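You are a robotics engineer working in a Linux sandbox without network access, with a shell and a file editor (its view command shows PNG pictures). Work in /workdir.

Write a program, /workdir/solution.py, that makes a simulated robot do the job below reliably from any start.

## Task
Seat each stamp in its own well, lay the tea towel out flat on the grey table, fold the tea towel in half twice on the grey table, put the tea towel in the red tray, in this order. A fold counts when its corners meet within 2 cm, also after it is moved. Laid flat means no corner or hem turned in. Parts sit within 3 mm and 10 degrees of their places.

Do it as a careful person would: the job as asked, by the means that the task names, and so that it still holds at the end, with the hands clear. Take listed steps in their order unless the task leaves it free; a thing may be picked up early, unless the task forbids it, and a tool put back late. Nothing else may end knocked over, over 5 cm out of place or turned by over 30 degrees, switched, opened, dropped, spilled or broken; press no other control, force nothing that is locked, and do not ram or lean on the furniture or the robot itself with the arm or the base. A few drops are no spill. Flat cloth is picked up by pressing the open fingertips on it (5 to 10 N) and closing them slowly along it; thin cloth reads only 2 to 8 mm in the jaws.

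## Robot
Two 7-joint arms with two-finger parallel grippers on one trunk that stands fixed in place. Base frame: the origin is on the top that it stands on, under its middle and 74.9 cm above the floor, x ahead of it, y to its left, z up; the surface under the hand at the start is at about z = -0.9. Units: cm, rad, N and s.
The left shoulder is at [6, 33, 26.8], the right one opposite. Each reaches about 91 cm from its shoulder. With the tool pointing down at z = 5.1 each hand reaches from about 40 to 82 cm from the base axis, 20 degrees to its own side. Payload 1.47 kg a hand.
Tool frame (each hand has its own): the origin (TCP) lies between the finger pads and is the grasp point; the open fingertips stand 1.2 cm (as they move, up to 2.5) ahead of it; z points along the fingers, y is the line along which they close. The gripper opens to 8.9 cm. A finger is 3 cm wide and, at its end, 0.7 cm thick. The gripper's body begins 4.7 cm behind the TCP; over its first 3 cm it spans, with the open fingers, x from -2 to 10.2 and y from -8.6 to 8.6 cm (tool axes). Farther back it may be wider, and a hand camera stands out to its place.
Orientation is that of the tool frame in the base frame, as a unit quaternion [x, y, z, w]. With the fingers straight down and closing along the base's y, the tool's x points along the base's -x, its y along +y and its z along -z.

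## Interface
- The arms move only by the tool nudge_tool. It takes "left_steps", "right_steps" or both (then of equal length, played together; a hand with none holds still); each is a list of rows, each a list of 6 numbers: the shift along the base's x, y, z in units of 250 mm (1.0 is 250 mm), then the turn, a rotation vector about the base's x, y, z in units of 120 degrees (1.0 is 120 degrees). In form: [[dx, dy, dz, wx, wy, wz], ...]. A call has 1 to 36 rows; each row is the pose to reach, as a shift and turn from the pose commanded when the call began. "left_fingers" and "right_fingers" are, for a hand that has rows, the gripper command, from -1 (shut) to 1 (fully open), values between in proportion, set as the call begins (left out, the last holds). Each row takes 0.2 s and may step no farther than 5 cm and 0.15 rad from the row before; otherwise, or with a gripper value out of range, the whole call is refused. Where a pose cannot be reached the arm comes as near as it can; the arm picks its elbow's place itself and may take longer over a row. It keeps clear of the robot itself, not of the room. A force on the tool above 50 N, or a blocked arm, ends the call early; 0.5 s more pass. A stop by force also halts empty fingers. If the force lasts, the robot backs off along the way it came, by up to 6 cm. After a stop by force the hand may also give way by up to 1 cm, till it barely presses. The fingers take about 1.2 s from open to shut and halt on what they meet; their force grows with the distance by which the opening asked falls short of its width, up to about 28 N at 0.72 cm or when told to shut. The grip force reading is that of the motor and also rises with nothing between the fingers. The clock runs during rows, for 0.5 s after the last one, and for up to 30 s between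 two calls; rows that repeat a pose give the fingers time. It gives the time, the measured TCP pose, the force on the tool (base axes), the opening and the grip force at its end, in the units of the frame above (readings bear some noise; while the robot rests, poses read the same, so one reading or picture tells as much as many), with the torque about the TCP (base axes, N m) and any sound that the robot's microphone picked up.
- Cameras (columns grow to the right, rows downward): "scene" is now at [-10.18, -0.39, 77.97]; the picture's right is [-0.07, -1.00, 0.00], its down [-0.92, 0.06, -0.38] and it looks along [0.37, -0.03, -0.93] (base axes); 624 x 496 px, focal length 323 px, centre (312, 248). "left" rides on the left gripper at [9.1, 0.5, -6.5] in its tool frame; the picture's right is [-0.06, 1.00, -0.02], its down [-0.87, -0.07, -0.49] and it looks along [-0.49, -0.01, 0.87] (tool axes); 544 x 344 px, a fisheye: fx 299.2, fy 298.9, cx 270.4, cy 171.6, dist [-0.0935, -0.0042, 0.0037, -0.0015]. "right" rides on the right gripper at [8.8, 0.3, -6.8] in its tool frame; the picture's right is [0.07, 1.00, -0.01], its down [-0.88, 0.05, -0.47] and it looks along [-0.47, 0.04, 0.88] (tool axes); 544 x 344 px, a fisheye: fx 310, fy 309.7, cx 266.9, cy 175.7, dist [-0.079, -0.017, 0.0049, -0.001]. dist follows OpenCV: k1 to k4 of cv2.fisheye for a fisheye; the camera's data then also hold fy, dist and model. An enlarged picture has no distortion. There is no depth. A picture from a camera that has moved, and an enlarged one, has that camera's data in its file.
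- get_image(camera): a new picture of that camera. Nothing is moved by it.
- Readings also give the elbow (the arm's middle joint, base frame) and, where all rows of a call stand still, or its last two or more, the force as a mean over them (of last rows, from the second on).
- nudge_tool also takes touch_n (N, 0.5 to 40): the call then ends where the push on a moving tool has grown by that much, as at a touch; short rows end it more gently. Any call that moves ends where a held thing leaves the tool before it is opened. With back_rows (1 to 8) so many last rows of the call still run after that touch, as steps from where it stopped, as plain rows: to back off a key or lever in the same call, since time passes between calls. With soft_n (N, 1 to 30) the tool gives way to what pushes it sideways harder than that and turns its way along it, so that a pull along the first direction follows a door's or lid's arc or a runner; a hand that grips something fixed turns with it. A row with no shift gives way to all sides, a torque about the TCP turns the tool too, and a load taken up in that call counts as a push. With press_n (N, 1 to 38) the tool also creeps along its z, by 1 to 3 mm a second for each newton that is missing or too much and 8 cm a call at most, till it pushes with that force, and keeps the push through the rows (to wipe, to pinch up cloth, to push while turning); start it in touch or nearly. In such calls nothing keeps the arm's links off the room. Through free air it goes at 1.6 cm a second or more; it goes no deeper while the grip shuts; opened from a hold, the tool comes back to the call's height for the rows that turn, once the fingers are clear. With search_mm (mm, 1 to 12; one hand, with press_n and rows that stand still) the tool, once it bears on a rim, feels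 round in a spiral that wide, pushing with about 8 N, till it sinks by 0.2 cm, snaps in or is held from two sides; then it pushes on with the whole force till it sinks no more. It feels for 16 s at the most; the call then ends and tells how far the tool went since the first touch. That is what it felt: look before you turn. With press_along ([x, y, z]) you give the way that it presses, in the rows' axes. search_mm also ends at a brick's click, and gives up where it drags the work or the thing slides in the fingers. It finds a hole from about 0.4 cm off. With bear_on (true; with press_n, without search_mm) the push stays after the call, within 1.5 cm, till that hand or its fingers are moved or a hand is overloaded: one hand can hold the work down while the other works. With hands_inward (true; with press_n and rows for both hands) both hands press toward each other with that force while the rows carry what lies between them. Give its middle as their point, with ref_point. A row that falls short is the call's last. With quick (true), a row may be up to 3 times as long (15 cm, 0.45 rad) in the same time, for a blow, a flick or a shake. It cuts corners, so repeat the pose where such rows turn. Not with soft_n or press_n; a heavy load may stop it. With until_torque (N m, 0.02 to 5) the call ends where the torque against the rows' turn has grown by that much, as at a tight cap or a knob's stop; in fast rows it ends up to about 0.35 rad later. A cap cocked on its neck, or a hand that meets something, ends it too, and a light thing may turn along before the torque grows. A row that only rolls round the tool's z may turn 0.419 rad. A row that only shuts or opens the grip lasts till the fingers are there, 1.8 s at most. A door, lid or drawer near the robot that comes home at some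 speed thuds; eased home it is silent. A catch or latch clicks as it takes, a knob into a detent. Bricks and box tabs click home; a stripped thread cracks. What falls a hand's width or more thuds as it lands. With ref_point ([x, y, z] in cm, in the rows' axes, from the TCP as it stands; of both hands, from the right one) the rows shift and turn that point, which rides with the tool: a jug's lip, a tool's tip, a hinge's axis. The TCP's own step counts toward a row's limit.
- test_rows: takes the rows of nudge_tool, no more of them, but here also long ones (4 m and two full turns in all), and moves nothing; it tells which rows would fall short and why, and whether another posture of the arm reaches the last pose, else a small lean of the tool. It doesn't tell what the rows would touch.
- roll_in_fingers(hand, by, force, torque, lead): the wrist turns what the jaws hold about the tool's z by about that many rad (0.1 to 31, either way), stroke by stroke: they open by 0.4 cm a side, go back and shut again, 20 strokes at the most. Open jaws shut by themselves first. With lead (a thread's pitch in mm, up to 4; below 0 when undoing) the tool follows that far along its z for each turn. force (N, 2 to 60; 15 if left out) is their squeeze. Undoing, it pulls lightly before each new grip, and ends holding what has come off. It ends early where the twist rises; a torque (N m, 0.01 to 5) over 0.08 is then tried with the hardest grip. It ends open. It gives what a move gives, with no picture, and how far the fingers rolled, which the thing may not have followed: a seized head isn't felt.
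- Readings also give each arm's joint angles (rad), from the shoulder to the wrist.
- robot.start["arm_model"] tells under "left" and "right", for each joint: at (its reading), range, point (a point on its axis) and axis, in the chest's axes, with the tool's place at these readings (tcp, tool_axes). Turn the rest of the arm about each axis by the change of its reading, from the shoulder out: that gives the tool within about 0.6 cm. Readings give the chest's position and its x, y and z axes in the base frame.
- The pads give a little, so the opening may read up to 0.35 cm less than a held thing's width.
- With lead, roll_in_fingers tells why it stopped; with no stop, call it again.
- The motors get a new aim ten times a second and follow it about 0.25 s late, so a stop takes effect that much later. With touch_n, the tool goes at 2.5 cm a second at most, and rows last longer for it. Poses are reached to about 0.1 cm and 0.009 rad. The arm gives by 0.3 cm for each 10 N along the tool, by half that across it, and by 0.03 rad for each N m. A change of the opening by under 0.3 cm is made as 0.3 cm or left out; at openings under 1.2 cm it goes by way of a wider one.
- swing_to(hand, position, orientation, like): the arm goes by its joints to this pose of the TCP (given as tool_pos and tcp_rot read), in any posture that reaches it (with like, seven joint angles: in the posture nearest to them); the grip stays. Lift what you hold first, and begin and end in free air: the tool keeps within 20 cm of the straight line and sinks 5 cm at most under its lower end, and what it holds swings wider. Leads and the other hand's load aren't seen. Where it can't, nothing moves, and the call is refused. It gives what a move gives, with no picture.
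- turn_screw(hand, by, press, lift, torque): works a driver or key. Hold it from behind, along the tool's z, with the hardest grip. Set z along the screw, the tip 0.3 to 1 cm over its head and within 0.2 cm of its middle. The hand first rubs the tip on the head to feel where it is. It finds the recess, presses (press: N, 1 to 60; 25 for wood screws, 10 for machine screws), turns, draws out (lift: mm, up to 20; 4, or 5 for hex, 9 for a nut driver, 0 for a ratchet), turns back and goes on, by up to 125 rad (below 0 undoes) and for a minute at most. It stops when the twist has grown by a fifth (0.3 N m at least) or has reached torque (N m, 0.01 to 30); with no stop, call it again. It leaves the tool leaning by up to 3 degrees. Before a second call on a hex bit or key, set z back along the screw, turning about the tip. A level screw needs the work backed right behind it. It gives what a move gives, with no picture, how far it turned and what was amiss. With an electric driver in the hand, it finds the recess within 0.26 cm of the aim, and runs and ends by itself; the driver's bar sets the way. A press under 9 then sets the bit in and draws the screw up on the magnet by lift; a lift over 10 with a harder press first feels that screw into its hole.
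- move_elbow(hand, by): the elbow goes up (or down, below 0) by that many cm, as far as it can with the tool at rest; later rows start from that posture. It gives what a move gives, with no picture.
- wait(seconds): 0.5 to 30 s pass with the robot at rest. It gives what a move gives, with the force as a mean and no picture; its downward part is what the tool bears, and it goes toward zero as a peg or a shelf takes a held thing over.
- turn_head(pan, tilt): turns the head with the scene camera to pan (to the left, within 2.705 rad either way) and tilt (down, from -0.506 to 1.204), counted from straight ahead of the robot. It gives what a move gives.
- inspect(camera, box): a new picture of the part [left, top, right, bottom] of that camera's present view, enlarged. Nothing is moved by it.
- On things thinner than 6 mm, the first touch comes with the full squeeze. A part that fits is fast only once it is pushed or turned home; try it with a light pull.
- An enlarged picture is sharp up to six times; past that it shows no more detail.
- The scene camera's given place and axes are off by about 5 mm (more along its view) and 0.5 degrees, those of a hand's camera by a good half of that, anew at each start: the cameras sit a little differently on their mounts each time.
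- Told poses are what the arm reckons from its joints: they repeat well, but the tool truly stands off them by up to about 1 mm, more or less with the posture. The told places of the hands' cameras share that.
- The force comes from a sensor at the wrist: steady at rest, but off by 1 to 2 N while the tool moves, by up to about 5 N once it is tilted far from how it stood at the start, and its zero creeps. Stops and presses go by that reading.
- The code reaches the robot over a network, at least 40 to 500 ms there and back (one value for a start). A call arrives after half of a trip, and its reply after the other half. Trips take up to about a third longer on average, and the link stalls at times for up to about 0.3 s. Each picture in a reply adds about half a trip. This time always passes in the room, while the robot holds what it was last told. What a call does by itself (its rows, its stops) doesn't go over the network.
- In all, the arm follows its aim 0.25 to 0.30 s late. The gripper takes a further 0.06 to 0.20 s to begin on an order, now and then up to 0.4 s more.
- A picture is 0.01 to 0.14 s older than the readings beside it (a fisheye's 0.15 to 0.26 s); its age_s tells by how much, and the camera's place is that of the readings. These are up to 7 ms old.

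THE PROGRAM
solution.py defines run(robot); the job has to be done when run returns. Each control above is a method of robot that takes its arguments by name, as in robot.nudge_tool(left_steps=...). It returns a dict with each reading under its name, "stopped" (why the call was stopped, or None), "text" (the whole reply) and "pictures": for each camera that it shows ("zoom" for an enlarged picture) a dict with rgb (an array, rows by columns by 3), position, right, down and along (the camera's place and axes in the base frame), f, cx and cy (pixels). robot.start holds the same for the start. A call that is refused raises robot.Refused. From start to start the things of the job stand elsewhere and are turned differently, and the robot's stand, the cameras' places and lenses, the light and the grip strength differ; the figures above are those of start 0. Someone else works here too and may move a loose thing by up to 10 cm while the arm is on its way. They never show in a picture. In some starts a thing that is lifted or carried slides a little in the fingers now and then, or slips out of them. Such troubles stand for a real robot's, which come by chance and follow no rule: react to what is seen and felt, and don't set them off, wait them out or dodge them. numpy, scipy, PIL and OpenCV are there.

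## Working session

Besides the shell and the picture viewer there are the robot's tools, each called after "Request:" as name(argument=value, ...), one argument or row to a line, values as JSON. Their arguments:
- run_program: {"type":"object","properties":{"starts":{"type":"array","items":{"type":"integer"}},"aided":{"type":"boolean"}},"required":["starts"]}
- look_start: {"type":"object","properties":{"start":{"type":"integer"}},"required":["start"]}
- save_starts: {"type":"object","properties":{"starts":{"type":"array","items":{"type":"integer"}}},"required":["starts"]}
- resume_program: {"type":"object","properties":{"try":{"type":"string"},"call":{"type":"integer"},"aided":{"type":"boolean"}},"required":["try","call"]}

Start 0 reads:
t: 0.0
left_tool_pos: [38.89, -4.04, 33.16]
left_tcp_rot: [0.001, 1.0, -0.001, 0.0]
left_wrist_force: [0.0, 0.0, 0.0]
left_ft_torque: [0.0, 0.0, 0.0]
left_grip_width: 8.87
left_grasp_force: 0.1
left_joint angles: [0.658, 0.056, 0.192, 1.679, -0.01, 1.407, -2.292]
left_elbow: [10.8, 28.1, 55.8]
right_tool_pos: [40.16, -45.75, 29.79]
right_tcp_rot: [0.0, 1.0, 0.0, 0.0]
right_wrist_force: [0.0, 0.0, 0.0]
right_ft_torque: [0.0, 0.0, 0.0]
right_grip_width: 8.87
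right_grasp_force: 0.0
right_joint angles: [-1.016, -0.464, 0.538, 2.215, 0.237, 1.339, 2.56]
right_elbow: [3.49, -23.89, 55.0]
chest position: [0.01, 0.01, 26.79]
chest axes: [[1.0, -0.0001, 0.0], [0.0001, 1.0, 0.0], [0.0, 0.0, 1.0]]
head pan, tilt: [-0.068, 1.185]
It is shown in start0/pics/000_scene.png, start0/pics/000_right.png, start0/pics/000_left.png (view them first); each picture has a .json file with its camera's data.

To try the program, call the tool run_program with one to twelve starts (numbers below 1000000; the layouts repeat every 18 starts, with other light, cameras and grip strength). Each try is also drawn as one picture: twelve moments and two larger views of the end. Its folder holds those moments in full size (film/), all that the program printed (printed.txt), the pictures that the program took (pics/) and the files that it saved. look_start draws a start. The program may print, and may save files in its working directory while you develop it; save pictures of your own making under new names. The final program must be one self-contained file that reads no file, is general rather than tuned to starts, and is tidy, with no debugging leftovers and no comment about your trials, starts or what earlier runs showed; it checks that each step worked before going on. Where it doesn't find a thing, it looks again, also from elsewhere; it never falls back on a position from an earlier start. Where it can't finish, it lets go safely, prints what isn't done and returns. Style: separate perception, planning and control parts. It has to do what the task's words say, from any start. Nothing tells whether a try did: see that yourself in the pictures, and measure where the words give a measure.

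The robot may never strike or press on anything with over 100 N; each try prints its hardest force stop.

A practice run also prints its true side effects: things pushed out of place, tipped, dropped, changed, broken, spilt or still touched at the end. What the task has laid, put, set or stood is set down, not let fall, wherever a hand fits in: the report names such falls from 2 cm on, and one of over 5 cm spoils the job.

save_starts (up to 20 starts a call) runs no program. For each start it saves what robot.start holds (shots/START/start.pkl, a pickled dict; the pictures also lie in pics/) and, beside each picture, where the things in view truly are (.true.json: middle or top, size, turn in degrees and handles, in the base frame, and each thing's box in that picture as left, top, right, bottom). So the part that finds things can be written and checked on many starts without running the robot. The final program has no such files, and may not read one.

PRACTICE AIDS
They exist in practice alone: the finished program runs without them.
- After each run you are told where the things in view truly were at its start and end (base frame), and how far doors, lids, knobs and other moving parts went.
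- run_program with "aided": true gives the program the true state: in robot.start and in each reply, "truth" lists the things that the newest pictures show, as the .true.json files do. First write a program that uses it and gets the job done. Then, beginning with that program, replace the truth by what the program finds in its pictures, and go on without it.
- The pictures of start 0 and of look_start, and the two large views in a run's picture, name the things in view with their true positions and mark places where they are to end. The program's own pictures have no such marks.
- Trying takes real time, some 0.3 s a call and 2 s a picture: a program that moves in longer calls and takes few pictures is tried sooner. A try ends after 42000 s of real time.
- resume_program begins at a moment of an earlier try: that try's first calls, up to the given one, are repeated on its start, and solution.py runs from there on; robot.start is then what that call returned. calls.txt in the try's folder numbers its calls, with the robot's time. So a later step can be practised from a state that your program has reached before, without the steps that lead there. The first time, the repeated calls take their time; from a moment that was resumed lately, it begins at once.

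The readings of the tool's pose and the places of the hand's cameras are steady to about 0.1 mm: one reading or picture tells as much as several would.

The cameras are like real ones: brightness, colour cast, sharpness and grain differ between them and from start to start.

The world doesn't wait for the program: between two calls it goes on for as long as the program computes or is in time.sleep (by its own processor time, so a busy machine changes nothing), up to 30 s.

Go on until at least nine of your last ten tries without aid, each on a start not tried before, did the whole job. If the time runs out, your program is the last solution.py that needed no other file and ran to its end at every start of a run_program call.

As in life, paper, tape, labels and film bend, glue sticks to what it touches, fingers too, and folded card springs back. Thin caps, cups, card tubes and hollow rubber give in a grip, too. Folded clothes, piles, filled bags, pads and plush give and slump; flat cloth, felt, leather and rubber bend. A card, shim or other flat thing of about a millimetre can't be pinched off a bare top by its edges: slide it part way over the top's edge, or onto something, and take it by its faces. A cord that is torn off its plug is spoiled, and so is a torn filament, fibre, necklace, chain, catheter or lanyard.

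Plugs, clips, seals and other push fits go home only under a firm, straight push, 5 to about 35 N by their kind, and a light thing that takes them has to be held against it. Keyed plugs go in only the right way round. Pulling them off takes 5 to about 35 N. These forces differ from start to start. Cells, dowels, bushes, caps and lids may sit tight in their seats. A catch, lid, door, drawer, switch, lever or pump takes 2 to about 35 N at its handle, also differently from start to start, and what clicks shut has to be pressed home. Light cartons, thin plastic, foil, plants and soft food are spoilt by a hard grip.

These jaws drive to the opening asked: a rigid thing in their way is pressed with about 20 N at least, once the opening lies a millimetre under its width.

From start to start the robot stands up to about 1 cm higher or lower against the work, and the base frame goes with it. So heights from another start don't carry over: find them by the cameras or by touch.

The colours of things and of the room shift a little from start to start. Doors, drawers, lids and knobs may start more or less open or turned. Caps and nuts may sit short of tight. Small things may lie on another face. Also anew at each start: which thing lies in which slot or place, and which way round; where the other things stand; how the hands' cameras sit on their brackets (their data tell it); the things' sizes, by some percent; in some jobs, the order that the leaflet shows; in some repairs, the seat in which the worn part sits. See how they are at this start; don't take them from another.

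```bash
cd /workdir; ls -laR . | head -50; cat start0/pics/*.json; nproc; python3 -c "import cv2, scipy, numpy; print(cv2.__version__, scipy.__version__, numpy.__version__)"
```

```text
.:
total 16
drwxr-xr-x  4 agent agent 4096 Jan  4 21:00 .
drwxr-xr-x 22 root  root  4096 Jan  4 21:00 ..
drwxr-xr-x  2 agent agent 4096 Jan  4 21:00 pics
drwxr-xr-x  3 agent agent 4096 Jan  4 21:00 start0

./pics:
total 8
drwxr-xr-x 2 agent agent 4096 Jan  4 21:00 .
drwxr-xr-x 4 agent agent 4096 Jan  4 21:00 ..

./start0:
total 12
drwxr-xr-x 3 agent agent 4096 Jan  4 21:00 .
drwxr-xr-x 4 agent agent 4096 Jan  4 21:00 ..
drwxr-xr-x 2 agent agent 4096 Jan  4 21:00 pics

./start0/pics:
total 984
drwxr-xr-x 2 agent agent   4096 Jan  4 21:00 .
drwxr-xr-x 3 agent agent   4096 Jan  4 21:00 ..
-rw-r--r-- 1 agent agent    274 Jan  1  1970 000_left.json
-rw-r--r-- 1 agent agent 242742 Jan  1  1970 000_left.png
-rw-r--r-- 1 agent agent    271 Jan  1  1970 000_right.json
-rw-r--r-- 1 agent agent 256958 Jan  1  1970 000_right.png
-rw-r--r-- 1 agent agent    197 Jan  1  1970 000_scene.json
-rw-r--r-- 1 agent agent 482369 Jan  1  1970 000_scene.png
{"position": [29.79, -3.58, 39.64], "right": [0.0665, 0.9975, 0.0214], "down": [0.8664, -0.0684, 0.4947], "along": [0.4949, -0.0143, -0.8688], "f": 299.2, "cx": 270.4, "cy": 171.6, "fy": 298.9, "dist": [-0.0935, -0.0042, 0.0037, -0.0015], "model": "fisheye", "age_s": 0.207}{"position": [31.46, -45.39, 36.38], "right": [-0.0684, 0.9975, 0.0146], "down": [0.8822, 0.0536, 0.4677], "along": [0.4658, 0.0449, -0.8837], "f": 310.0, "cx": 266.9, "cy": 175.7, "fy": 309.7, "dist": [-0.079, -0.017, 0.0049, -0.001], "model": "fisheye", "age_s": 0.239}{"position": [-10.18, -0.39, 77.97], "right": [-0.0674, -0.9977, 0.0], "down": [-0.9246, 0.0624, -0.3758], "along": [0.3749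, -0.0253, -0.9267], "f": 323.3, "cx": 312.0, "cy": 248.0, "age_s": 0.042}2
4.12.0 1.16.1 2.3.5
```

View /workdir/start0/pics/000_scene.png

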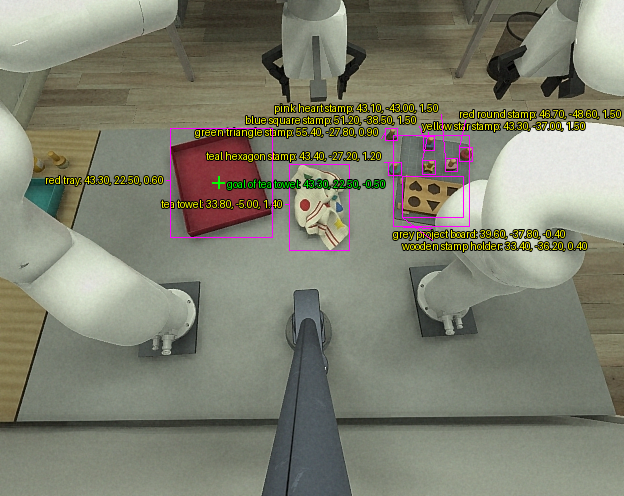

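View /workdir/start0/pics/000_right.png

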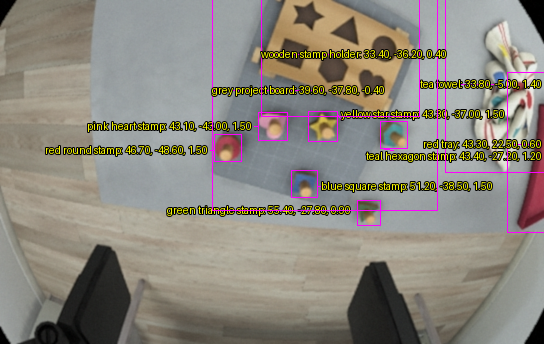

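View /workdir/start0/pics/000_left.png

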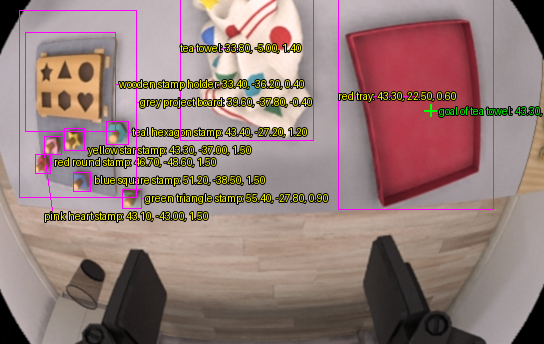

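Request:
save_starts(
  starts=[0,1,2,3,4,5,6,7,8,9,10,11,12,13,14,15,16,17],
)

```text
shots/0: start.pkl, pics/000_scene.true.json, pics/000_right.true.json, pics/000_left.true.json
shots/1: start.pkl, pics/000_scene.true.json, pics/000_right.true.json, pics/000_left.true.json
shots/2: start.pkl, pics/000_scene.true.json, pics/000_right.true.json, pics/000_left.true.json
shots/3: start.pkl, pics/000_scene.true.json, pics/000_right.true.json, pics/000_left.true.json
shots/4: start.pkl, pics/000_scene.true.json, pics/000_right.true.json, pics/000_left.true.json
shots/5: start.pkl, pics/000_scene.true.json, pics/000_right.true.json, pics/000_left.true.json
shots/6: start.pkl, pics/000_scene.true.json, pics/000_right.true.json, pics/000_left.true.json
shots/7: start.pkl, pics/000_scene.true.json, pics/000_right.true.json, pics/000_left.true.json
shots/8: start.pkl, pics/000_scene.true.json, pics/000_right.true.json, pics/000_left.true.json
shots/9: start.pkl, pics/000_scene.true.json, pics/000_right.true.json, pics/000_left.true.json
shots/10: start.pkl, pics/000_scene.true.json, pics/000_right.true.json, pics/000_left.true.json
shots/11: start.pkl, pics/000_scene.true.json, pics/000_right.true.json, pics/000_left.true.json
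shots/12: start.pkl, pics/000_scene.true.json, pics/000_right.true.json, pics/000_left.true.json
shots/13: start.pkl, pics/000_scene.true.json, pics/000_right.true.json, pics/000_left.true.json
shots/14: start.pkl, pics/000_scene.true.json, pics/000_right.true.json, pics/000_left.true.json
shots/15: start.pkl, pics/000_scene.true.json, pics/000_right.true.json, pics/000_left.true.json
shots/16: start.pkl, pics/000_scene.true.json, pics/000_right.true.json, pics/000_left.true.json
shots/17: start.pkl, pics/000_scene.true.json, pics/000_right.true.json, pics/000_left.true.json
```

Request:
look_start(
  start=1,
)

```text
t: 0.0
left_tool_pos: [46.27, 1.46, 24.27]
left_tcp_rot: [0.0, 1.0, 0.0, 0.0]
left_wrist_force: [0.0, 0.0, 0.0]
left_ft_torque: [0.0, 0.0, 0.0]
left_grip_width: 8.87
left_grasp_force: 0.0
left_joint angles: [0.408, 0.134, 0.272, 1.841, -0.04, 1.171, -2.449]
left_elbow: [13.61, 28.2, 55.21]
right_tool_pos: [42.05, -41.7, 31.37]
right_tcp_rot: [-0.001, 1.0, 0.0, 0.0]
right_wrist_force: [0.0, 0.0, 0.0]
right_ft_torque: [0.0, 0.0, 0.0]
right_grip_width: 8.87
right_grasp_force: 0.0
right_joint angles: [-1.145, -0.522, 0.714, 2.147, 0.335, 1.414, 2.585]
right_elbow: [4.5, -21.39, 54.19]
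chest position: [-0.0, 0.0, 26.79]
chest axes: [[1.0, 0.0002, 0.0], [-0.0002, 1.0, 0.0], [0.0, 0.0, 1.0]]
head pan, tilt: [-0.087, 1.213]
pictures: runs/002_start1/pics/000_scene.png, runs/002_start1/pics/000_right.png, runs/002_start1/pics/000_left.png
```

```bash
cd /workdir; ls -R shots/0 runs; cat shots/0/pics/000_scene.true.json; echo; python3 -c "
import pickle
d=pickle.load(open('shots/0/start.pkl','rb'))
for k,v in d.items():
    if k=='pictures':
        for c,p in v.items(): print(c,{a:(b.shape if hasattr(b,'shape') and a=='rgb' else b) for a,b in p.items()})
    else: print(k,repr(v))
"
```

```text
runs:
002_start1

runs/002_start1:
pics

runs/002_start1/pics:
000_left.json
000_left.png
000_right.json
000_right.png
000_scene.json
000_scene.png

shots/0:
pics
start.pkl

shots/0/pics:
000_left.json
000_left.png
000_left.true.json
000_right.json
000_right.png
000_right.true.json
000_scene.json
000_scene.png
000_scene.true.json
{"time_s": 0.0, "things": [{"name": "yellow star stamp", "centre": [43.3, -37.0, 1.5], "size": [3.5, 3.4, 3.5], "yaw": -107.0, "tilt": 0, "foot_top_z": [-0.3, 3.3], "box": [422, 160, 435, 174]}, {"name": "green triangle stamp", "centre": [55.4, -27.8, 0.9], "size": [3.5, 3.1, 3.5], "yaw": 21.0, "tilt": 0, "foot_top_z": [-0.9, 2.7], "box": [385, 128, 397, 140]}, {"name": "red round stamp", "centre": [46.7, -48.6, 1.5], "size": [3.3, 3.3, 3.5], "yaw": -44.0, "tilt": 0, "foot_top_z": [-0.3, 3.3], "box": [459, 147, 472, 161]}, {"name": "blue square stamp", "centre": [51.2, -38.5, 1.5], "size": [2.8, 2.8, 3.5], "yaw": 173.0, "tilt": 0, "foot_top_z": [-0.3, 3.3], "box": [423, 136, 434, 150]}, {"name": "teal hexagon stamp", "centre": [43.4, -27.2, 1.2], "size": [3.1, 3.6, 3.5], "yaw": -131.0, "tilt": 12, "foot_top_z": [-1.0, 3.4], "box": [388, 162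, 401, 175]}, {"name": "pink heart stamp", "centre": [43.1, -43.0, 1.5], "size": [3.5, 3.3, 3.5], "yaw": -142.0, "tilt": 0, "foot_top_z": [-0.3, 3.3], "box": [445, 158, 457, 171]}, {"name": "tea towel", "centre": [33.8, -5.0, 1.4], "corners": [[41.1, -11.3, 0.1], [46.6, -0.9, 0.6], [23.8, -1.5, 2.8], [24.2, -11.2, -0.6]], "top_z": 6.2, "own_corners": [[20.1, -6.8, -0.8], [34.8, -9.8, -0.8], [43.3, 0.2, -0.8], [29.3, -6.7, 5.5]], "lies_open": 0.21, "box": [289, 164, 349, 250]}, {"name": "grey table", "top": [21.6, -2.6, -0.9], "size": [128.0, 78.0], "yaw": -93.0}, {"name": "red tray", "top": [43.3, 22.5, -0.5], "size": [21.4, 28.2], "yaw": -76.0}, {"name": "grey project board", "centre": [39.6, -37.8, -0.4], "size": [19.6, 28.7, 1.0], "yaw": 75.0, "tilt": 0, "foot_top_z": [-0.9, 0.1], "box": [393, 135, 469, 226]}, {"name": "wooden stamp holder", "centre": [33.4, -36.2, 0.4], "size": [15.8, 10.8, 1.3], "yaw": 75.0, "tilt": 0, "foot_top_z": [-0.3, 1.0], "box": [402, 176, 463, 217]}, {"name": "red tray", "centre": [43.3, 22.5, 0.6], "size": [22.4, 29.2, 2.8], "yaw": 104.0, "tilt": 0, "foot_top_z": [-0.9, 2.0], "box": [170, 128, 272, 237]}]}
stopped None
text 't: 0.0\nleft_tool_pos: [38.89, -4.04, 33.16]\nleft_tcp_rot: [0.001, 1.0, -0.001, 0.0]\nleft_wrist_force: [0.0, 0.0, 0.0]\nleft_ft_torque: [0.0, 0.0, 0.0]\nleft_grip_width: 8.87\nleft_grasp_force: 0.1\nleft_joint angles: [0.658, 0.056, 0.192, 1.679, -0.01, 1.407, -2.292]\nleft_elbow: [10.8, 28.1, 55.8]\nright_tool_pos: [40.16, -45.75, 29.79]\nright_tcp_rot: [0.0, 1.0, 0.0, 0.0]\nright_wrist_force: [0.0, 0.0, 0.0]\nright_ft_torque: [0.0, 0.0, 0.0]\nright_grip_width: 8.87\nright_grasp_force: 0.0\nright_joint angles: [-1.016, -0.464, 0.538, 2.215, 0.237, 1.339, 2.56]\nright_elbow: [3.49, -23.89, 55.0]\nchest position: [0.01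, 0.01, 26.79]\nchest axes: [[1.0, -0.0001, 0.0], [0.0001, 1.0, 0.0], [0.0, 0.0, 1.0]]\nhead pan, tilt: [-0.068, 1.185]'
t 0.0
left_tool_pos [38.89, -4.04, 33.16]
left_tcp_rot [0.001, 1.0, -0.001, 0.0]
left_wrist_force [0.0, 0.0, 0.0]
left_ft_torque [0.0, 0.0, 0.0]
left_grip_width 8.87
left_grasp_force 0.1
left_joint angles [0.658, 0.056, 0.192, 1.679, -0.01, 1.407, -2.292]
left_elbow [10.8, 28.1, 55.8]
right_tool_pos [40.16, -45.75, 29.79]
right_tcp_rot [0.0, 1.0, 0.0, 0.0]
right_wrist_force [0.0, 0.0, 0.0]
right_ft_torque [0.0, 0.0, 0.0]
right_grip_width 8.87
right_grasp_force 0.0
right_joint angles [-1.016, -0.464, 0.538, 2.215, 0.237, 1.339, 2.56]
right_elbow [3.49, -23.89, 55.0]
chest position [0.01, 0.01, 26.79]
chest axes [[1.0, -0.0001, 0.0], [0.0001, 1.0, 0.0], [0.0, 0.0, 1.0]]
head pan, tilt [-0.068, 1.185]
scene {'position': array([-10.18,  -0.39,  77.97]), 'right': array([-0.0674, -0.9977,  0.    ]), 'down': array([-0.9246,  0.0624, -0.3758]), 'along': array([ 0.3749, -0.0253, -0.9267]), 'f': 323.3, 'cx': 312.0, 'cy': 248.0, 'age_s': 0.042, 'rgb': (496, 624, 3)}
right {'position': array([ 31.46, -45.39,  36.38]), 'right': array([-0.0684,  0.9975,  0.0146]), 'down': array([0.8822, 0.0536, 0.4677]), 'along': array([ 0.4658,  0.0449, -0.8837]), 'f': 310.0, 'cx': 266.9, 'cy': 175.7, 'fy': 309.7, 'dist': array([-0.079 , -0.017 ,  0.0049, -0.001 ]), 'model': 'fisheye', 'age_s': 0.239, 'rgb': (344, 544, 3)}
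left {'position': array([29.79, -3.58, 39.64]), 'right': array([0.0665, 0.9975, 0.0214]), 'down': array([ 0.8664, -0.0684,  0.4947]), 'along': array([ 0.4949, -0.0143, -0.8688]), 'f': 299.2, 'cx': 270.4, 'cy': 171.6, 'fy': 298.9, 'dist': array([-0.0935, -0.0042,  0.0037, -0.0015]), 'model': 'fisheye', 'age_s': 0.207, 'rgb': (344, 544, 3)}
arm_model {'left': {'at': [0.65747, 0.05568, 0.19268, 1.67936, -0.0096, 1.40621, -2.29179], 'range': [[-3.05433, 3.05433], [-2.02458, 2.05949], [-3.05433, 3.05433], [-0.05236, 3.15905], [-3.05433, 3.05433], [-1.65806, 3.10669], [-3.05433, 3.05433]], 'point': [[6.0, 33.0, 0.0], [6.0, 33.0, 0.0], [7.29, 32.0, 29.26], [10.75, 28.06, 28.97], [33.91, 1.74, 31.05], [33.91, 1.74, 31.05], [38.91, -3.99, 21.36]], 'axis': [[0.0, 0.0, -1.0], [0.6111, 0.7916, 0.0], [-0.0441, 0.0341, -0.9984], [0.7511, 0.6601, -0.0107], [-0.65, 0.7423, 0.1626], [0.7522, 0.6589, -0.0012], [0.0001, 0.0017, 1.0]], 'slides': [False, False, False, False, False, False, False], 'tcp': [38.91, -4.01, 6.38], 'tool_axes': [[-1.0, 0.0016, 0.0001], [0.0016, 1.0, -0.0017], [-0.0001, -0.0017, -1.0]]}, 'right': {'at': [-1.01508, -0.46391, 0.53756, 2.215, 0.23824, 1.33954, 2.56092], 'range': [[-3.05433, 3.05433], [-2.02458, 2.05949], [-3.05433, 3.05433], [-0.05236, 3.15905], [-3.05433, 3.05433], [-1.65806, 3.10669], [-3.05433, 3.05433]], 'point': [[6.0, -33.0, 0.0], [6.0, -33.0, 0.0], [-0.92, -21.86, 26.21], [3.49, -23.87, 28.22], [33.81, -41.58, 27.69], [33.81, -41.58, 27.69], [40.16, -45.75, 17.99]], 'axis': [[0.0, 0.0, 1.0], [0.8495, 0.5276, 0.0], [-0.2361, 0.3802, 0.8943], [0.4881, 0.8422, -0.2291], [0.8137, -0.5341, -0.2296], [0.5488, 0.8359, 0.0005], [-0.0001, 0.0007, -1.0]], 'slides': [False, False, False, False, False, False, False], 'tcp': [40.16, -45.74, 3.01], 'tool_axes':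 [[-1.0, 0.0002, 0.0001], [0.0002, 1.0, 0.0007], [-0.0001, 0.0007, -1.0]]}}
```

```bash
cd /workdir; mkdir -p dev out; python3 -c "
import pickle,numpy as np,cv2
for name,rng in (('a',range(0,9)),('b',range(9,18))):
    ims=[]
    for s in rng:
        d=pickle.load(open(f'shots/{s}/start.pkl','rb'))
        im=d['pictures']['scene']['rgb'][40:400].copy()
        cv2.putText(im,str(s),(10,30),0,1,(255,255,0),2)
        ims.append(im)
    g=np.vstack([np.hstack(ims[i*3:i*3+3]) for i in range(3)])
    cv2.imwrite(f'out/scenes_{name}.png',g[...,::-1])
"
```

```text
(no output)
```

View /workdir/out/scenes_a.png

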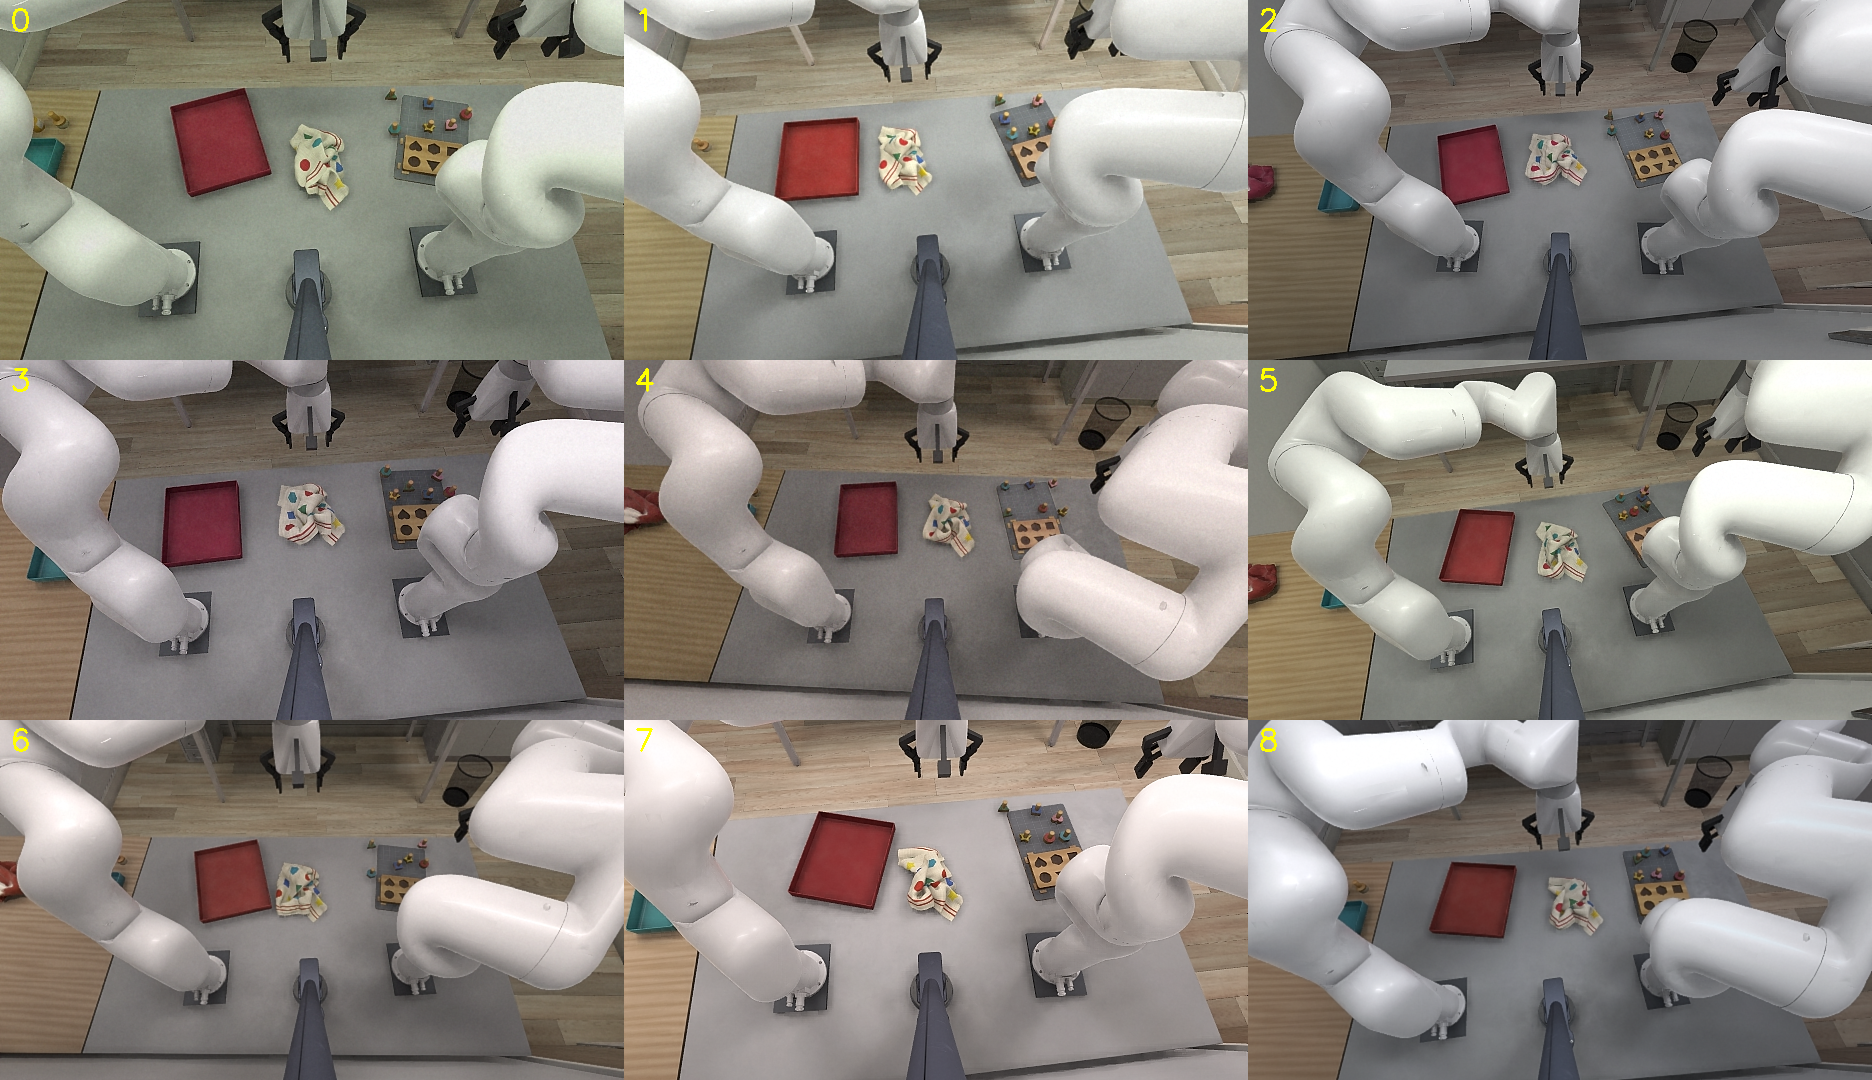

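View /workdir/out/scenes_b.png

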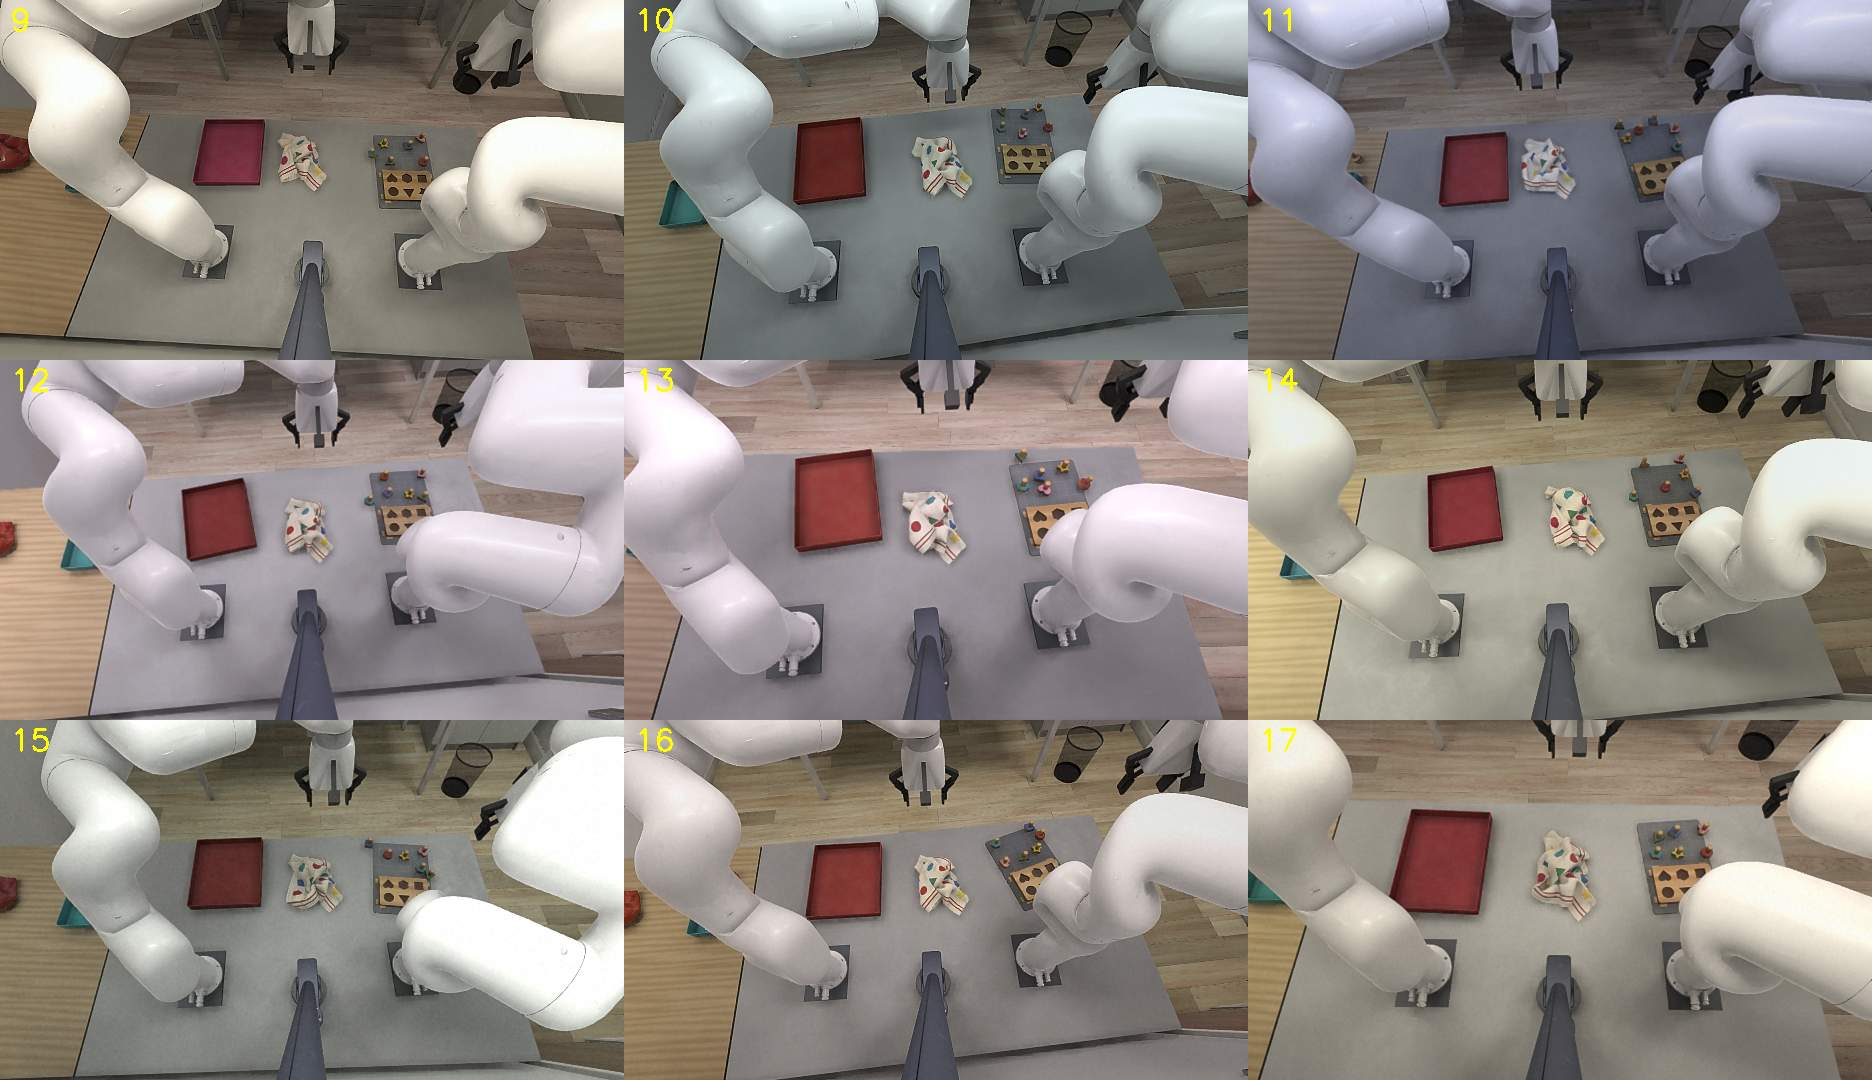

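```bash
cd /workdir; cat > dev/tab.py <<'E'
import json,sys,numpy as np
for s in range(18):
    th={}
    for c in ('scene','right','left'):
        for t in json.load(open(f'shots/{s}/pics/000_{c}.true.json'))['things']:
            th.setdefault((t['name'],'top' in t),t)
    tb=th[('grey table',True)]; tr=th[('red tray',False)]; b=th[('grey project board',False)]; h=th[('wooden stamp holder',False)]; tw=th[('tea towel',False)]
    print(s,'table',tb['top'],tb['yaw'],'tray',tr['centre'][:2],tr['size'],tr['yaw'],'board',b['centre'][:2],b['size'],b['yaw'],'holder',h['centre'][:2],h['size'],h['foot_top_z'])
    print('    towel',tw['centre'],tw['own_corners'],tw['lies_open'],tw['top_z'])
    print('    ',' | '.join(f"{k[0].split()[1][:3]} {t['centre'][:2]} {t['size']} t{t['tilt']}".replace(', ',',') for k,t in th.items() if k[0].endswith('stamp')))
    o=[k[0] for k in th if not k[0].endswith('stamp') and k[0] not in('grey table','red tray','grey project board','wooden stamp holder','tea towel')]
    if o: print('   others',o)
E
python3 dev/tab.py
```

```text
0 table [21.6, -2.6, -0.9] -93.0 tray [43.3, 22.5] [22.4, 29.2, 2.8] 104.0 board [39.6, -37.8] [19.6, 28.7, 1.0] 75.0 holder [33.4, -36.2] [15.8, 10.8, 1.3] [-0.3, 1.0]
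    towel [33.8, -5.0, 1.4] [[20.1, -6.8, -0.8], [34.8, -9.8, -0.8], [43.3, 0.2, -0.8], [29.3, -6.7, 5.5]] 0.21 6.2
     sta [43.3,-37.0] [3.5,3.4,3.5] t0 | tri [55.4,-27.8] [3.5,3.1,3.5] t0 | rou [46.7,-48.6] [3.3,3.3,3.5] t0 | squ [51.2,-38.5] [2.8,2.8,3.5] t0 | hex [43.4,-27.2] [3.1,3.6,3.5] t12 | hea [43.1,-43.0] [3.5,3.3,3.5] t0
1 table [19.7, -2.9, -0.6] -90.0 tray [38.5, 32.2] [24.5, 27.6, 2.8] 90.0 board [39.2, -38.3] [21.1, 29.3, 0.9] 102.0 holder [32.7, -39.7] [18.2, 12.4, 1.5] [0.3, 1.8]
    towel [36.3, 5.9, 1.3] [[22.9, 2.3, -0.5], [39.0, 1.6, -0.5], [46.1, 12.9, -0.5], [31.4, 5.8, 3.9]] 0.23 7.8
     sta [42.1,-38.3] [4.1,3.9,4.1] t0 | tri [56.6,-28.7] [4.1,3.5,4.1] t0 | rou [44.3,-45.3] [3.7,3.7,4.1] t0 | squ [47.6,-29.3] [3.2,3.2,4.1] t0 | hex [41.4,-30.6] [3.6,4.2,4.1] t0 | hea [54.4,-41.9] [4.1,3.8,4.1] t0
2 table [21.4, 0.0, -0.4] -84.0 tray [35.9, 33.0] [22.6, 29.3, 2.8] 105.0 board [44.7, -33.5] [20.2, 31.2, 1.0] 105.0 holder [37.9, -35.3] [17.2, 11.8, 1.4] [0.2, 1.6]
    towel [39.2, 2.0, 1.4] [[27.4, -6.5, -0.3], [43.1, -2.3, -0.3], [45.6, 11.1, -0.3], [32.5, 9.3, -0.1]] 0.27 6.9
     sta [49.7,-34.0] [3.9,3.7,3.9] t0 | tri [58.6,-19.7] [3.9,3.3,3.9] t14 | rou [49.4,-40.4] [3.5,3.5,3.9] t0 | squ [57.6,-31.6] [3.0,3.0,3.9] t0 | hex [51.3,-19.8] [3.4,4.0,3.9] t12 | hea [59.4,-39.6] [3.9,3.6,3.9] t0
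3 table [17.4, -5.0, -0.2] -89.0 tray [36.5, 29.9] [22.9, 27.0, 3.0] 94.0 board [38.0, -38.6] [20.2, 29.4, 0.9] 89.0 holder [31.7, -38.5] [17.3, 11.8, 1.4] [0.4, 2.2]
    towel [38.0, -3.7, 1.7] [[25.7, -9.8, -0.1], [41.3, -8.3, -0.1], [44.9, 5.1, -0.1], [31.4, 1.8, 0.3]] 0.26 7.0
     sta [42.0,-31.4] [3.9,3.7,3.9] t0 | tri [45.5,-36.9] [3.9,3.4,3.9] t0 | rou [42.4,-50.4] [3.6,3.6,3.9] t12 | squ [41.7,-42.7] [3.1,3.1,3.9] t0 | hex [51.8,-30.4] [3.4,4.0,3.9] t0 | hea [49.0,-47.4] [3.9,3.6,3.9] t0
4 table [22.4, -1.8, -0.1] -94.0 tray [41.0, 23.9] [21.5, 30.0, 3.1] 93.0 board [40.0, -36.9] [20.5, 32.2, 1.0] 94.0 holder [32.8, -37.4] [16.0, 10.9, 1.3] [0.5, 1.8]
    towel [38.8, -6.3, 1.9] [[24.3, -9.8, 0.0], [41.5, -11.2, 0.0], [48.3, 0.5, 0.0], [35.0, -0.5, 0.1]] 0.23 8.0
     sta [41.8,-48.9] [3.6,3.4,3.6] t13 | tri [41.2,-27.4] [3.6,3.1,3.6] t0 | rou [43.4,-41.4] [3.3,3.3,3.6] t0 | squ [54.6,-38.5] [2.8,2.8,3.6] t0 | hex [54.2,-28.6] [3.2,3.7,3.6] t0 | hea [55.2,-47.7] [3.6,3.4,3.6] t0
5 table [18.4, -6.3, -0.9] -90.0 tray [38.6, 23.5] [22.2, 30.7, 3.0] 77.0 board [38.4, -41.1] [19.9, 32.8, 1.0] 105.0 holder [31.3, -43.0] [18.0, 12.3, 1.5] [0.1, 1.6]
    towel [31.9, -6.5, 0.9] [[17.9, -12.1, -0.9], [33.5, -11.4, -0.8], [42.2, 0.8, -0.9], [24.5, -0.9, -0.7]] 0.26 6.5
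     sta [42.9,-33.9] [4.0,3.8,4.0] t0 | tri [46.4,-44.1] [4.0,3.5,4.0] t0 | rou [44.5,-38.9] [3.7,3.7,4.0] t0 | squ [51.3,-44.1] [3.2,3.2,4.0] t0 | hex [52.2,-35.2] [3.6,4.1,4.0] t0 | hea [54.3,-46.7] [4.0,3.8,4.0] t0
6 table [21.7, -0.2, -0.6] -93.0 tray [41.6, 27.7] [24.9, 30.4, 2.8] 102.0 board [39.9, -36.3] [18.6, 29.1, 1.0] 80.0 holder [33.4, -35.4] [16.5, 11.2, 1.4] [0.5, 1.8]
    towel [36.6, 2.1, 1.5] [[22.9, -2.1, -0.5], [39.3, -3.5, -0.5], [46.2, 9.2, -0.5], [30.8, 5.6, -0.5]] 0.24 6.2
     sta [47.5,-40.0] [3.7,3.5,3.7] t0 | tri [55.0,-26.3] [3.7,3.2,3.7] t0 | rou [44.9,-45.6] [3.4,3.4,3.7] t0 | squ [44.5,-35.4] [2.9,2.9,3.7] t0 | hex [42.0,-25.0] [3.3,3.8,3.7] t0 | hea [54.6,-47.6] [3.7,3.5,3.7] t0
7 table [20.1, -3.5, -0.8] -87.0 tray [39.9, 23.5] [24.0, 28.1, 2.8] 76.0 board [40.4, -38.0] [18.9, 31.5, 1.1] 98.0 holder [33.4, -39.0] [16.1, 11.0, 1.3] [-0.1, 1.2]
    towel [31.4, -1.1, 1.5] [[18.7, -6.5, -0.7], [34.2, -5.1, -0.7], [39.2, 7.2, -0.7], [26.7, 3.7, -0.7]] 0.2 5.9
     sta [44.3,-30.9] [3.6,3.4,3.6] t0 | tri [55.9,-26.2] [3.6,3.1,3.6] t0 | rou [43.6,-37.9] [3.3,3.3,3.6] t0 | squ [54.2,-35.8] [2.8,2.8,3.6] t0 | hex [44.0,-42.8] [3.2,3.7,3.6] t0 | hea [51.0,-41.9] [3.6,3.4,3.6] t0
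8 table [21.2, -6.4, -0.2] -93.0 tray [42.2, 23.5] [24.6, 28.6, 2.8] 77.0 board [39.6, -41.9] [19.4, 31.7, 1.0] 87.0 holder [32.5, -41.5] [17.8, 12.2, 1.5] [0.8, 2.3]
    towel [35.5, -10.5, 1.9] [[22.3, -14.1, -0.1], [34.6, -16.2, 0.0], [44.3, -2.9, -0.1], [31.0, -3.8, 0.0]] 0.21 6.4
     sta [42.7,-35.4] [4.0,3.8,4.0] t0 | tri [50.7,-36.9] [4.0,3.5,4.0] t0 | rou [40.7,-50.2] [3.7,3.7,4.0] t0 | squ [52.8,-48.7] [3.1,3.1,4.0] t0 | hex [52.9,-41.2] [3.5,4.1,4.0] t0 | hea [42.9,-42.4] [4.0,3.7,4.0] t0
9 table [19.3, 3.1, -0.4] -90.0 tray [42.4, 31.9] [22.7, 27.5, 2.8] 93.0 board [38.2, -31.7] [20.3, 30.5, 1.1] 92.0 holder [31.3, -31.9] [16.7, 11.4, 1.4] [0.3, 1.6]
    towel [40.8, 6.3, 1.6] [[27.7, 0.5, -0.3], [43.6, 2.3, -0.3], [49.1, 14.1, -0.3], [34.0, 6.7, 1.8]] 0.21 5.6
     sta [48.2,-24.7] [3.7,3.6,3.7] t0 | tri [41.2,-26.3] [3.7,3.2,3.7] t0 | rou [41.3,-38.6] [3.4,3.4,3.7] t0 | squ [48.0,-33.7] [2.9,2.9,3.7] t0 | hex [44.2,-20.2] [3.3,3.8,3.7] t16 | hea [51.8,-38.6] [3.7,3.5,3.7] t0Traceback (most recent call last):
  File "/workdir/dev/tab.py", line 7, in <module>
    tb=th[('grey table',True)]; tr=th[('red tray',False)]; b=th[('grey project board',False)]; h=th[('wooden stamp holder',False)]; tw=th[('tea towel',False)]
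                                   ~~^^^^^^^^^^^^^^^^^^^^
KeyError: ('red tray', False)
```

```bash
cd /workdir; sed -i "s/tr=th\[('red tray',False)\]/tr=th.get(('red tray',False)) or dict(th[('red tray',True)],centre=th[('red tray',True)]['top'])/; s/range(18)/range(10,18)/" dev/tab.py; python3 dev/tab.py
```

```text
10 table [23.0, -2.7, -0.8] -86.0 tray [43.1, 31.4] [21.2, 29.7] -85.0 board [45.7, -36.2] [20.5, 32.3, 0.9] 86.0 holder [38.4, -35.7] [16.2, 11.1, 1.3] [-0.2, 1.1]
    towel [38.3, -5.8, 1.1] [[25.5, -11.7, -0.7], [41.1, -10.2, -0.7], [46.4, 2.0, -0.7], [30.9, -7.3, 2.4]] 0.23 6.6
     sta [60.6,-44.5] [3.6,3.5,3.6] t0 | tri [60.0,-30.2] [3.6,3.1,3.6] t0 | rou [51.4,-46.2] [3.3,3.3,3.6] t0 | squ [57.8,-39.1] [2.9,2.9,3.6] t0 | hex [52.4,-29.2] [3.2,3.7,3.6] t0 | hea [49.3,-36.0] [3.6,3.4,3.6] t0
11 table [21.0, -2.4, -0.9] -89.0 tray [40.6, 27.5] [22.8, 27.7, 2.9] 92.0 board [40.6, -37.6] [21.2, 30.8, 1.0] 97.0 holder [33.3, -38.5] [18.2, 12.4, 1.5] [-0.2, 1.7]
    towel [40.4, 1.9, 1.1] [[26.6, -3.9, -0.8], [42.4, -3.5, -0.8], [48.3, 9.5, -0.8], [38.3, 7.2, -0.8]] 0.24 6.1
     sta [49.7,-28.1] [4.1,3.9,4.1] t0 | tri [57.1,-26.5] [4.1,3.5,4.1] t0 | rou [53.4,-33.3] [3.7,3.7,4.1] t0 | squ [58.0,-39.8] [3.2,3.2,4.1] t15 | hex [45.0,-46.0] [3.6,4.2,4.1] t0 | hea [52.8,-46.5] [4.1,3.8,4.1] t0
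12 table [19.5, -2.0, -0.5] -89.0 tray [38.7, 29.9] [23.0, 28.4, 3.0] 100.0 board [39.7, -37.2] [20.6, 30.8, 0.9] 90.0 holder [32.7, -37.2] [16.7, 11.4, 1.4] [0.1, 1.4]
    towel [32.8, -1.4, 1.5] [[19.0, -5.0, -0.4], [34.6, -5.8, -0.4], [42.3, 4.7, -0.4], [25.2, -0.3, 3.3]] 0.21 5.4
     sta [43.6,-39.9] [3.7,3.6,3.7] t0 | tri [41.3,-45.0] [3.7,3.2,3.7] t0 | rou [52.2,-32.1] [3.4,3.4,3.7] t0 | squ [44.5,-32.2] [2.9,2.9,3.7] t0 | hex [42.1,-25.1] [3.3,3.8,3.7] t0 | hea [52.1,-46.2] [3.7,3.5,3.7] t0
13 table [21.9, -3.3, -0.7] -95.0 tray [45.7, 23.0] [23.6, 30.8, 3.2] 93.0 board [37.4, -40.1] [20.5, 31.3, 0.9] 90.0 holder [30.3, -40.1] [17.6, 12.0, 1.4] [-0.1, 1.3]
    towel [35.1, -4.3, 1.5] [[21.5, -7.3, -0.6], [34.2, -10.3, -0.6], [43.0, 4.0, -0.6], [28.8, -4.9, 4.6]] 0.2 5.8
     sta [49.1,-45.7] [3.9,3.7,3.9] t0 | tri [54.8,-34.2] [3.9,3.4,3.9] t0 | rou [42.9,-51.0] [3.6,3.6,3.9] t19 | squ [47.1,-37.9] [3.1,3.1,3.9] t0 | hex [44.0,-32.1] [3.5,4.0,3.9] t0 | hea [42.3,-38.6] [3.9,3.7,3.9] t0
14 table [20.7, -3.6, -0.5] -87.0 tray [42.4, 28.7] [21.6, 27.1, 3.0] 99.0 board [42.2, -36.9] [19.3, 29.9, 1.1] 93.0 holder [35.5, -37.3] [15.8, 10.8, 1.3] [0.1, 1.4]
    towel [37.9, -5.7, 1.8] [[24.2, -10.5, -0.4], [37.0, -12.1, -0.4], [45.7, 2.8, -0.4], [30.7, -5.2, 2.7]] 0.21 6.9
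     sta [52.0,-43.4] [3.5,3.4,3.5] t0 | tri [57.9,-30.7] [3.5,3.1,3.5] t20 | rou [47.4,-36.3] [3.3,3.3,3.5] t0 | squ [44.8,-45.6] [2.8,2.8,3.5] t0 | hex [44.6,-25.6] [3.1,3.6,3.5] t14 | hea [59.1,-43.7] [3.5,3.3,3.5] t0
15 table [18.8, 0.0, -0.8] -91.0 tray [43.5, 27.6] [23.6, 27.1] -90.0 board [38.6, -35.6] [20.6, 29.8, 1.0] 83.0 holder [31.9, -34.7] [16.8, 11.4, 1.4] [-0.2, 1.2]
    towel [38.5, -3.6, 1.1] [[25.8, -8.2, -0.7], [42.1, -8.1, -0.7], [46.7, 4.8, -0.7], [31.6, 3.5, -0.5]] 0.24 6.9
     sta [46.9,-37.9] [3.8,3.6,3.7] t0 | tri [38.2,-45.7] [3.8,3.3,3.7] t0 | rou [47.9,-31.8] [3.5,3.5,3.7] t0 | squ [53.9,-25.6] [3.0,3.0,3.7] t0 | hex [41.2,-42.7] [3.3,3.8,3.7] t0 | hea [48.6,-45.3] [3.7,3.5,3.7] t0
16 table [19.1, -4.5, -0.2] -87.0 tray [38.0, 28.6] [24.4, 28.8, 2.9] 90.0 board [40.1, -37.6] [21.3, 31.0, 1.0] 109.0 holder [33.4, -39.8] [17.1, 11.7, 1.4] [0.4, 1.8]
    towel [34.6, -4.0, 1.9] [[21.7, -10.0, -0.1], [37.7, -8.3, -0.1], [43.3, 2.9, -0.1], [28.1, -4.6, 3.3]] 0.22 7.4
     sta [46.1,-41.1] [3.8,3.6,3.8] t0 | tri [42.7,-36.0] [3.8,3.3,3.8] t0 | rou [52.4,-43.7] [3.5,3.5,3.8] t0 | squ [56.5,-40.3] [3.0,3.0,3.8] t0 | hex [49.7,-26.3] [3.4,3.9,3.8] t0 | hea [41.1,-28.1] [3.8,3.6,3.8] t0
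17 table [18.1, 1.3, -0.1] -90.0 tray [36.9, 32.5] [22.3, 30.1] -92.0 board [36.8, -33.0] [18.7, 29.2, 1.1] 95.0 holder [30.3, -33.6] [15.8, 10.8, 1.3] [0.5, 1.8]
    towel [33.4, -1.1, 1.8] [[19.2, -5.0, 0.0], [35.4, -5.3, 0.0], [43.9, 4.4, 0.0], [29.3, 3.8, 6.0]] 0.22 6.5
     sta [39.5,-33.1] [3.5,3.4,3.5] t0 | tri [44.7,-28.4] [3.6,3.1,3.5] t0 | rou [40.1,-41.2] [3.3,3.3,3.5] t0 | squ [46.7,-32.9] [2.8,2.8,3.5] t0 | hex [39.5,-26.8] [3.1,3.6,3.5] t0 | hea [47.8,-41.5] [3.5,3.3,3.5] t0
```

```bash
cd /workdir; cat > solution.py <<'E'
import numpy as np, time, pickle
from scipy.spatial.transform import Rotation as R
def rows(d, w=(0,0,0), step=4.0):
    d=np.array(d,float); w=np.array(w,float)
    n=int(max(1,np.ceil(np.linalg.norm(d)/step),np.ceil(np.linalg.norm(w)/0.14)))
    return [list(d*(i+1)/n/25)+list(w*(i+1)/n/np.radians(120)) for i in range(n)]
def run(robot):
    print([a for a in dir(robot) if not a.startswith('_')])
    s=robot.start
    t0=time.time()
    r=robot.nudge_tool(right_steps=rows(np.array([40,-38,20])-s['right_tool_pos']))
    print(time.time()-t0, r.keys(), r['text'], list(r['pictures']))
    t0=time.time()
    r=robot.get_image(camera='right'); print(time.time()-t0, r.keys(), r['text'])
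    t0=time.time()
    r=robot.inspect(camera='right',box=[150,0,400,160]); print(time.time()-t0, r['text'], {k:(v.shape if k=='rgb' else v) for k,v in r['pictures']['zoom'].items()})
    r=robot.inspect(camera='right',box=[0,0,544,344]); print(time.time()-t0, r['text'], {k:(v.shape if k=='rgb' else v) for k,v in r['pictures']['zoom'].items()})
    r=robot.inspect(camera='scene',box=[265,155,375,260]); print(time.time()-t0, r['text'], {k:(v.shape if k=='rgb' else v) for k,v in r['pictures']['zoom'].items()})
    r=robot.inspect(camera='scene',box=[160,110,480,300]); print(time.time()-t0, r['text'], {k:(v.shape if k=='rgb' else v) for k,v in r['pictures']['zoom'].items()})
    r=robot.nudge_tool(right_steps=rows([6,0,-2],[0,0.5,0]))
    print(r['text'])
    r=robot.get_image(camera='right')
    r=robot.inspect(camera='right',box=[100,0,444,344]); print(time.time()-t0, r['text'], {k:(v.shape if k=='rgb' else v) for k,v in r['pictures']['zoom'].items()})
    r=robot.inspect(camera='right',box=[200,160,340,300]); print(time.time()-t0, r['text'], {k:(v.shape if k=='rgb' else v) for k,v in r['pictures']['zoom'].items()})
    print(r.get('truth'))
    r=robot.test_rows(left_steps=[[-1,0,-1.2,0,0,0]]); print(r)
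E
```

```text
(no output)
```

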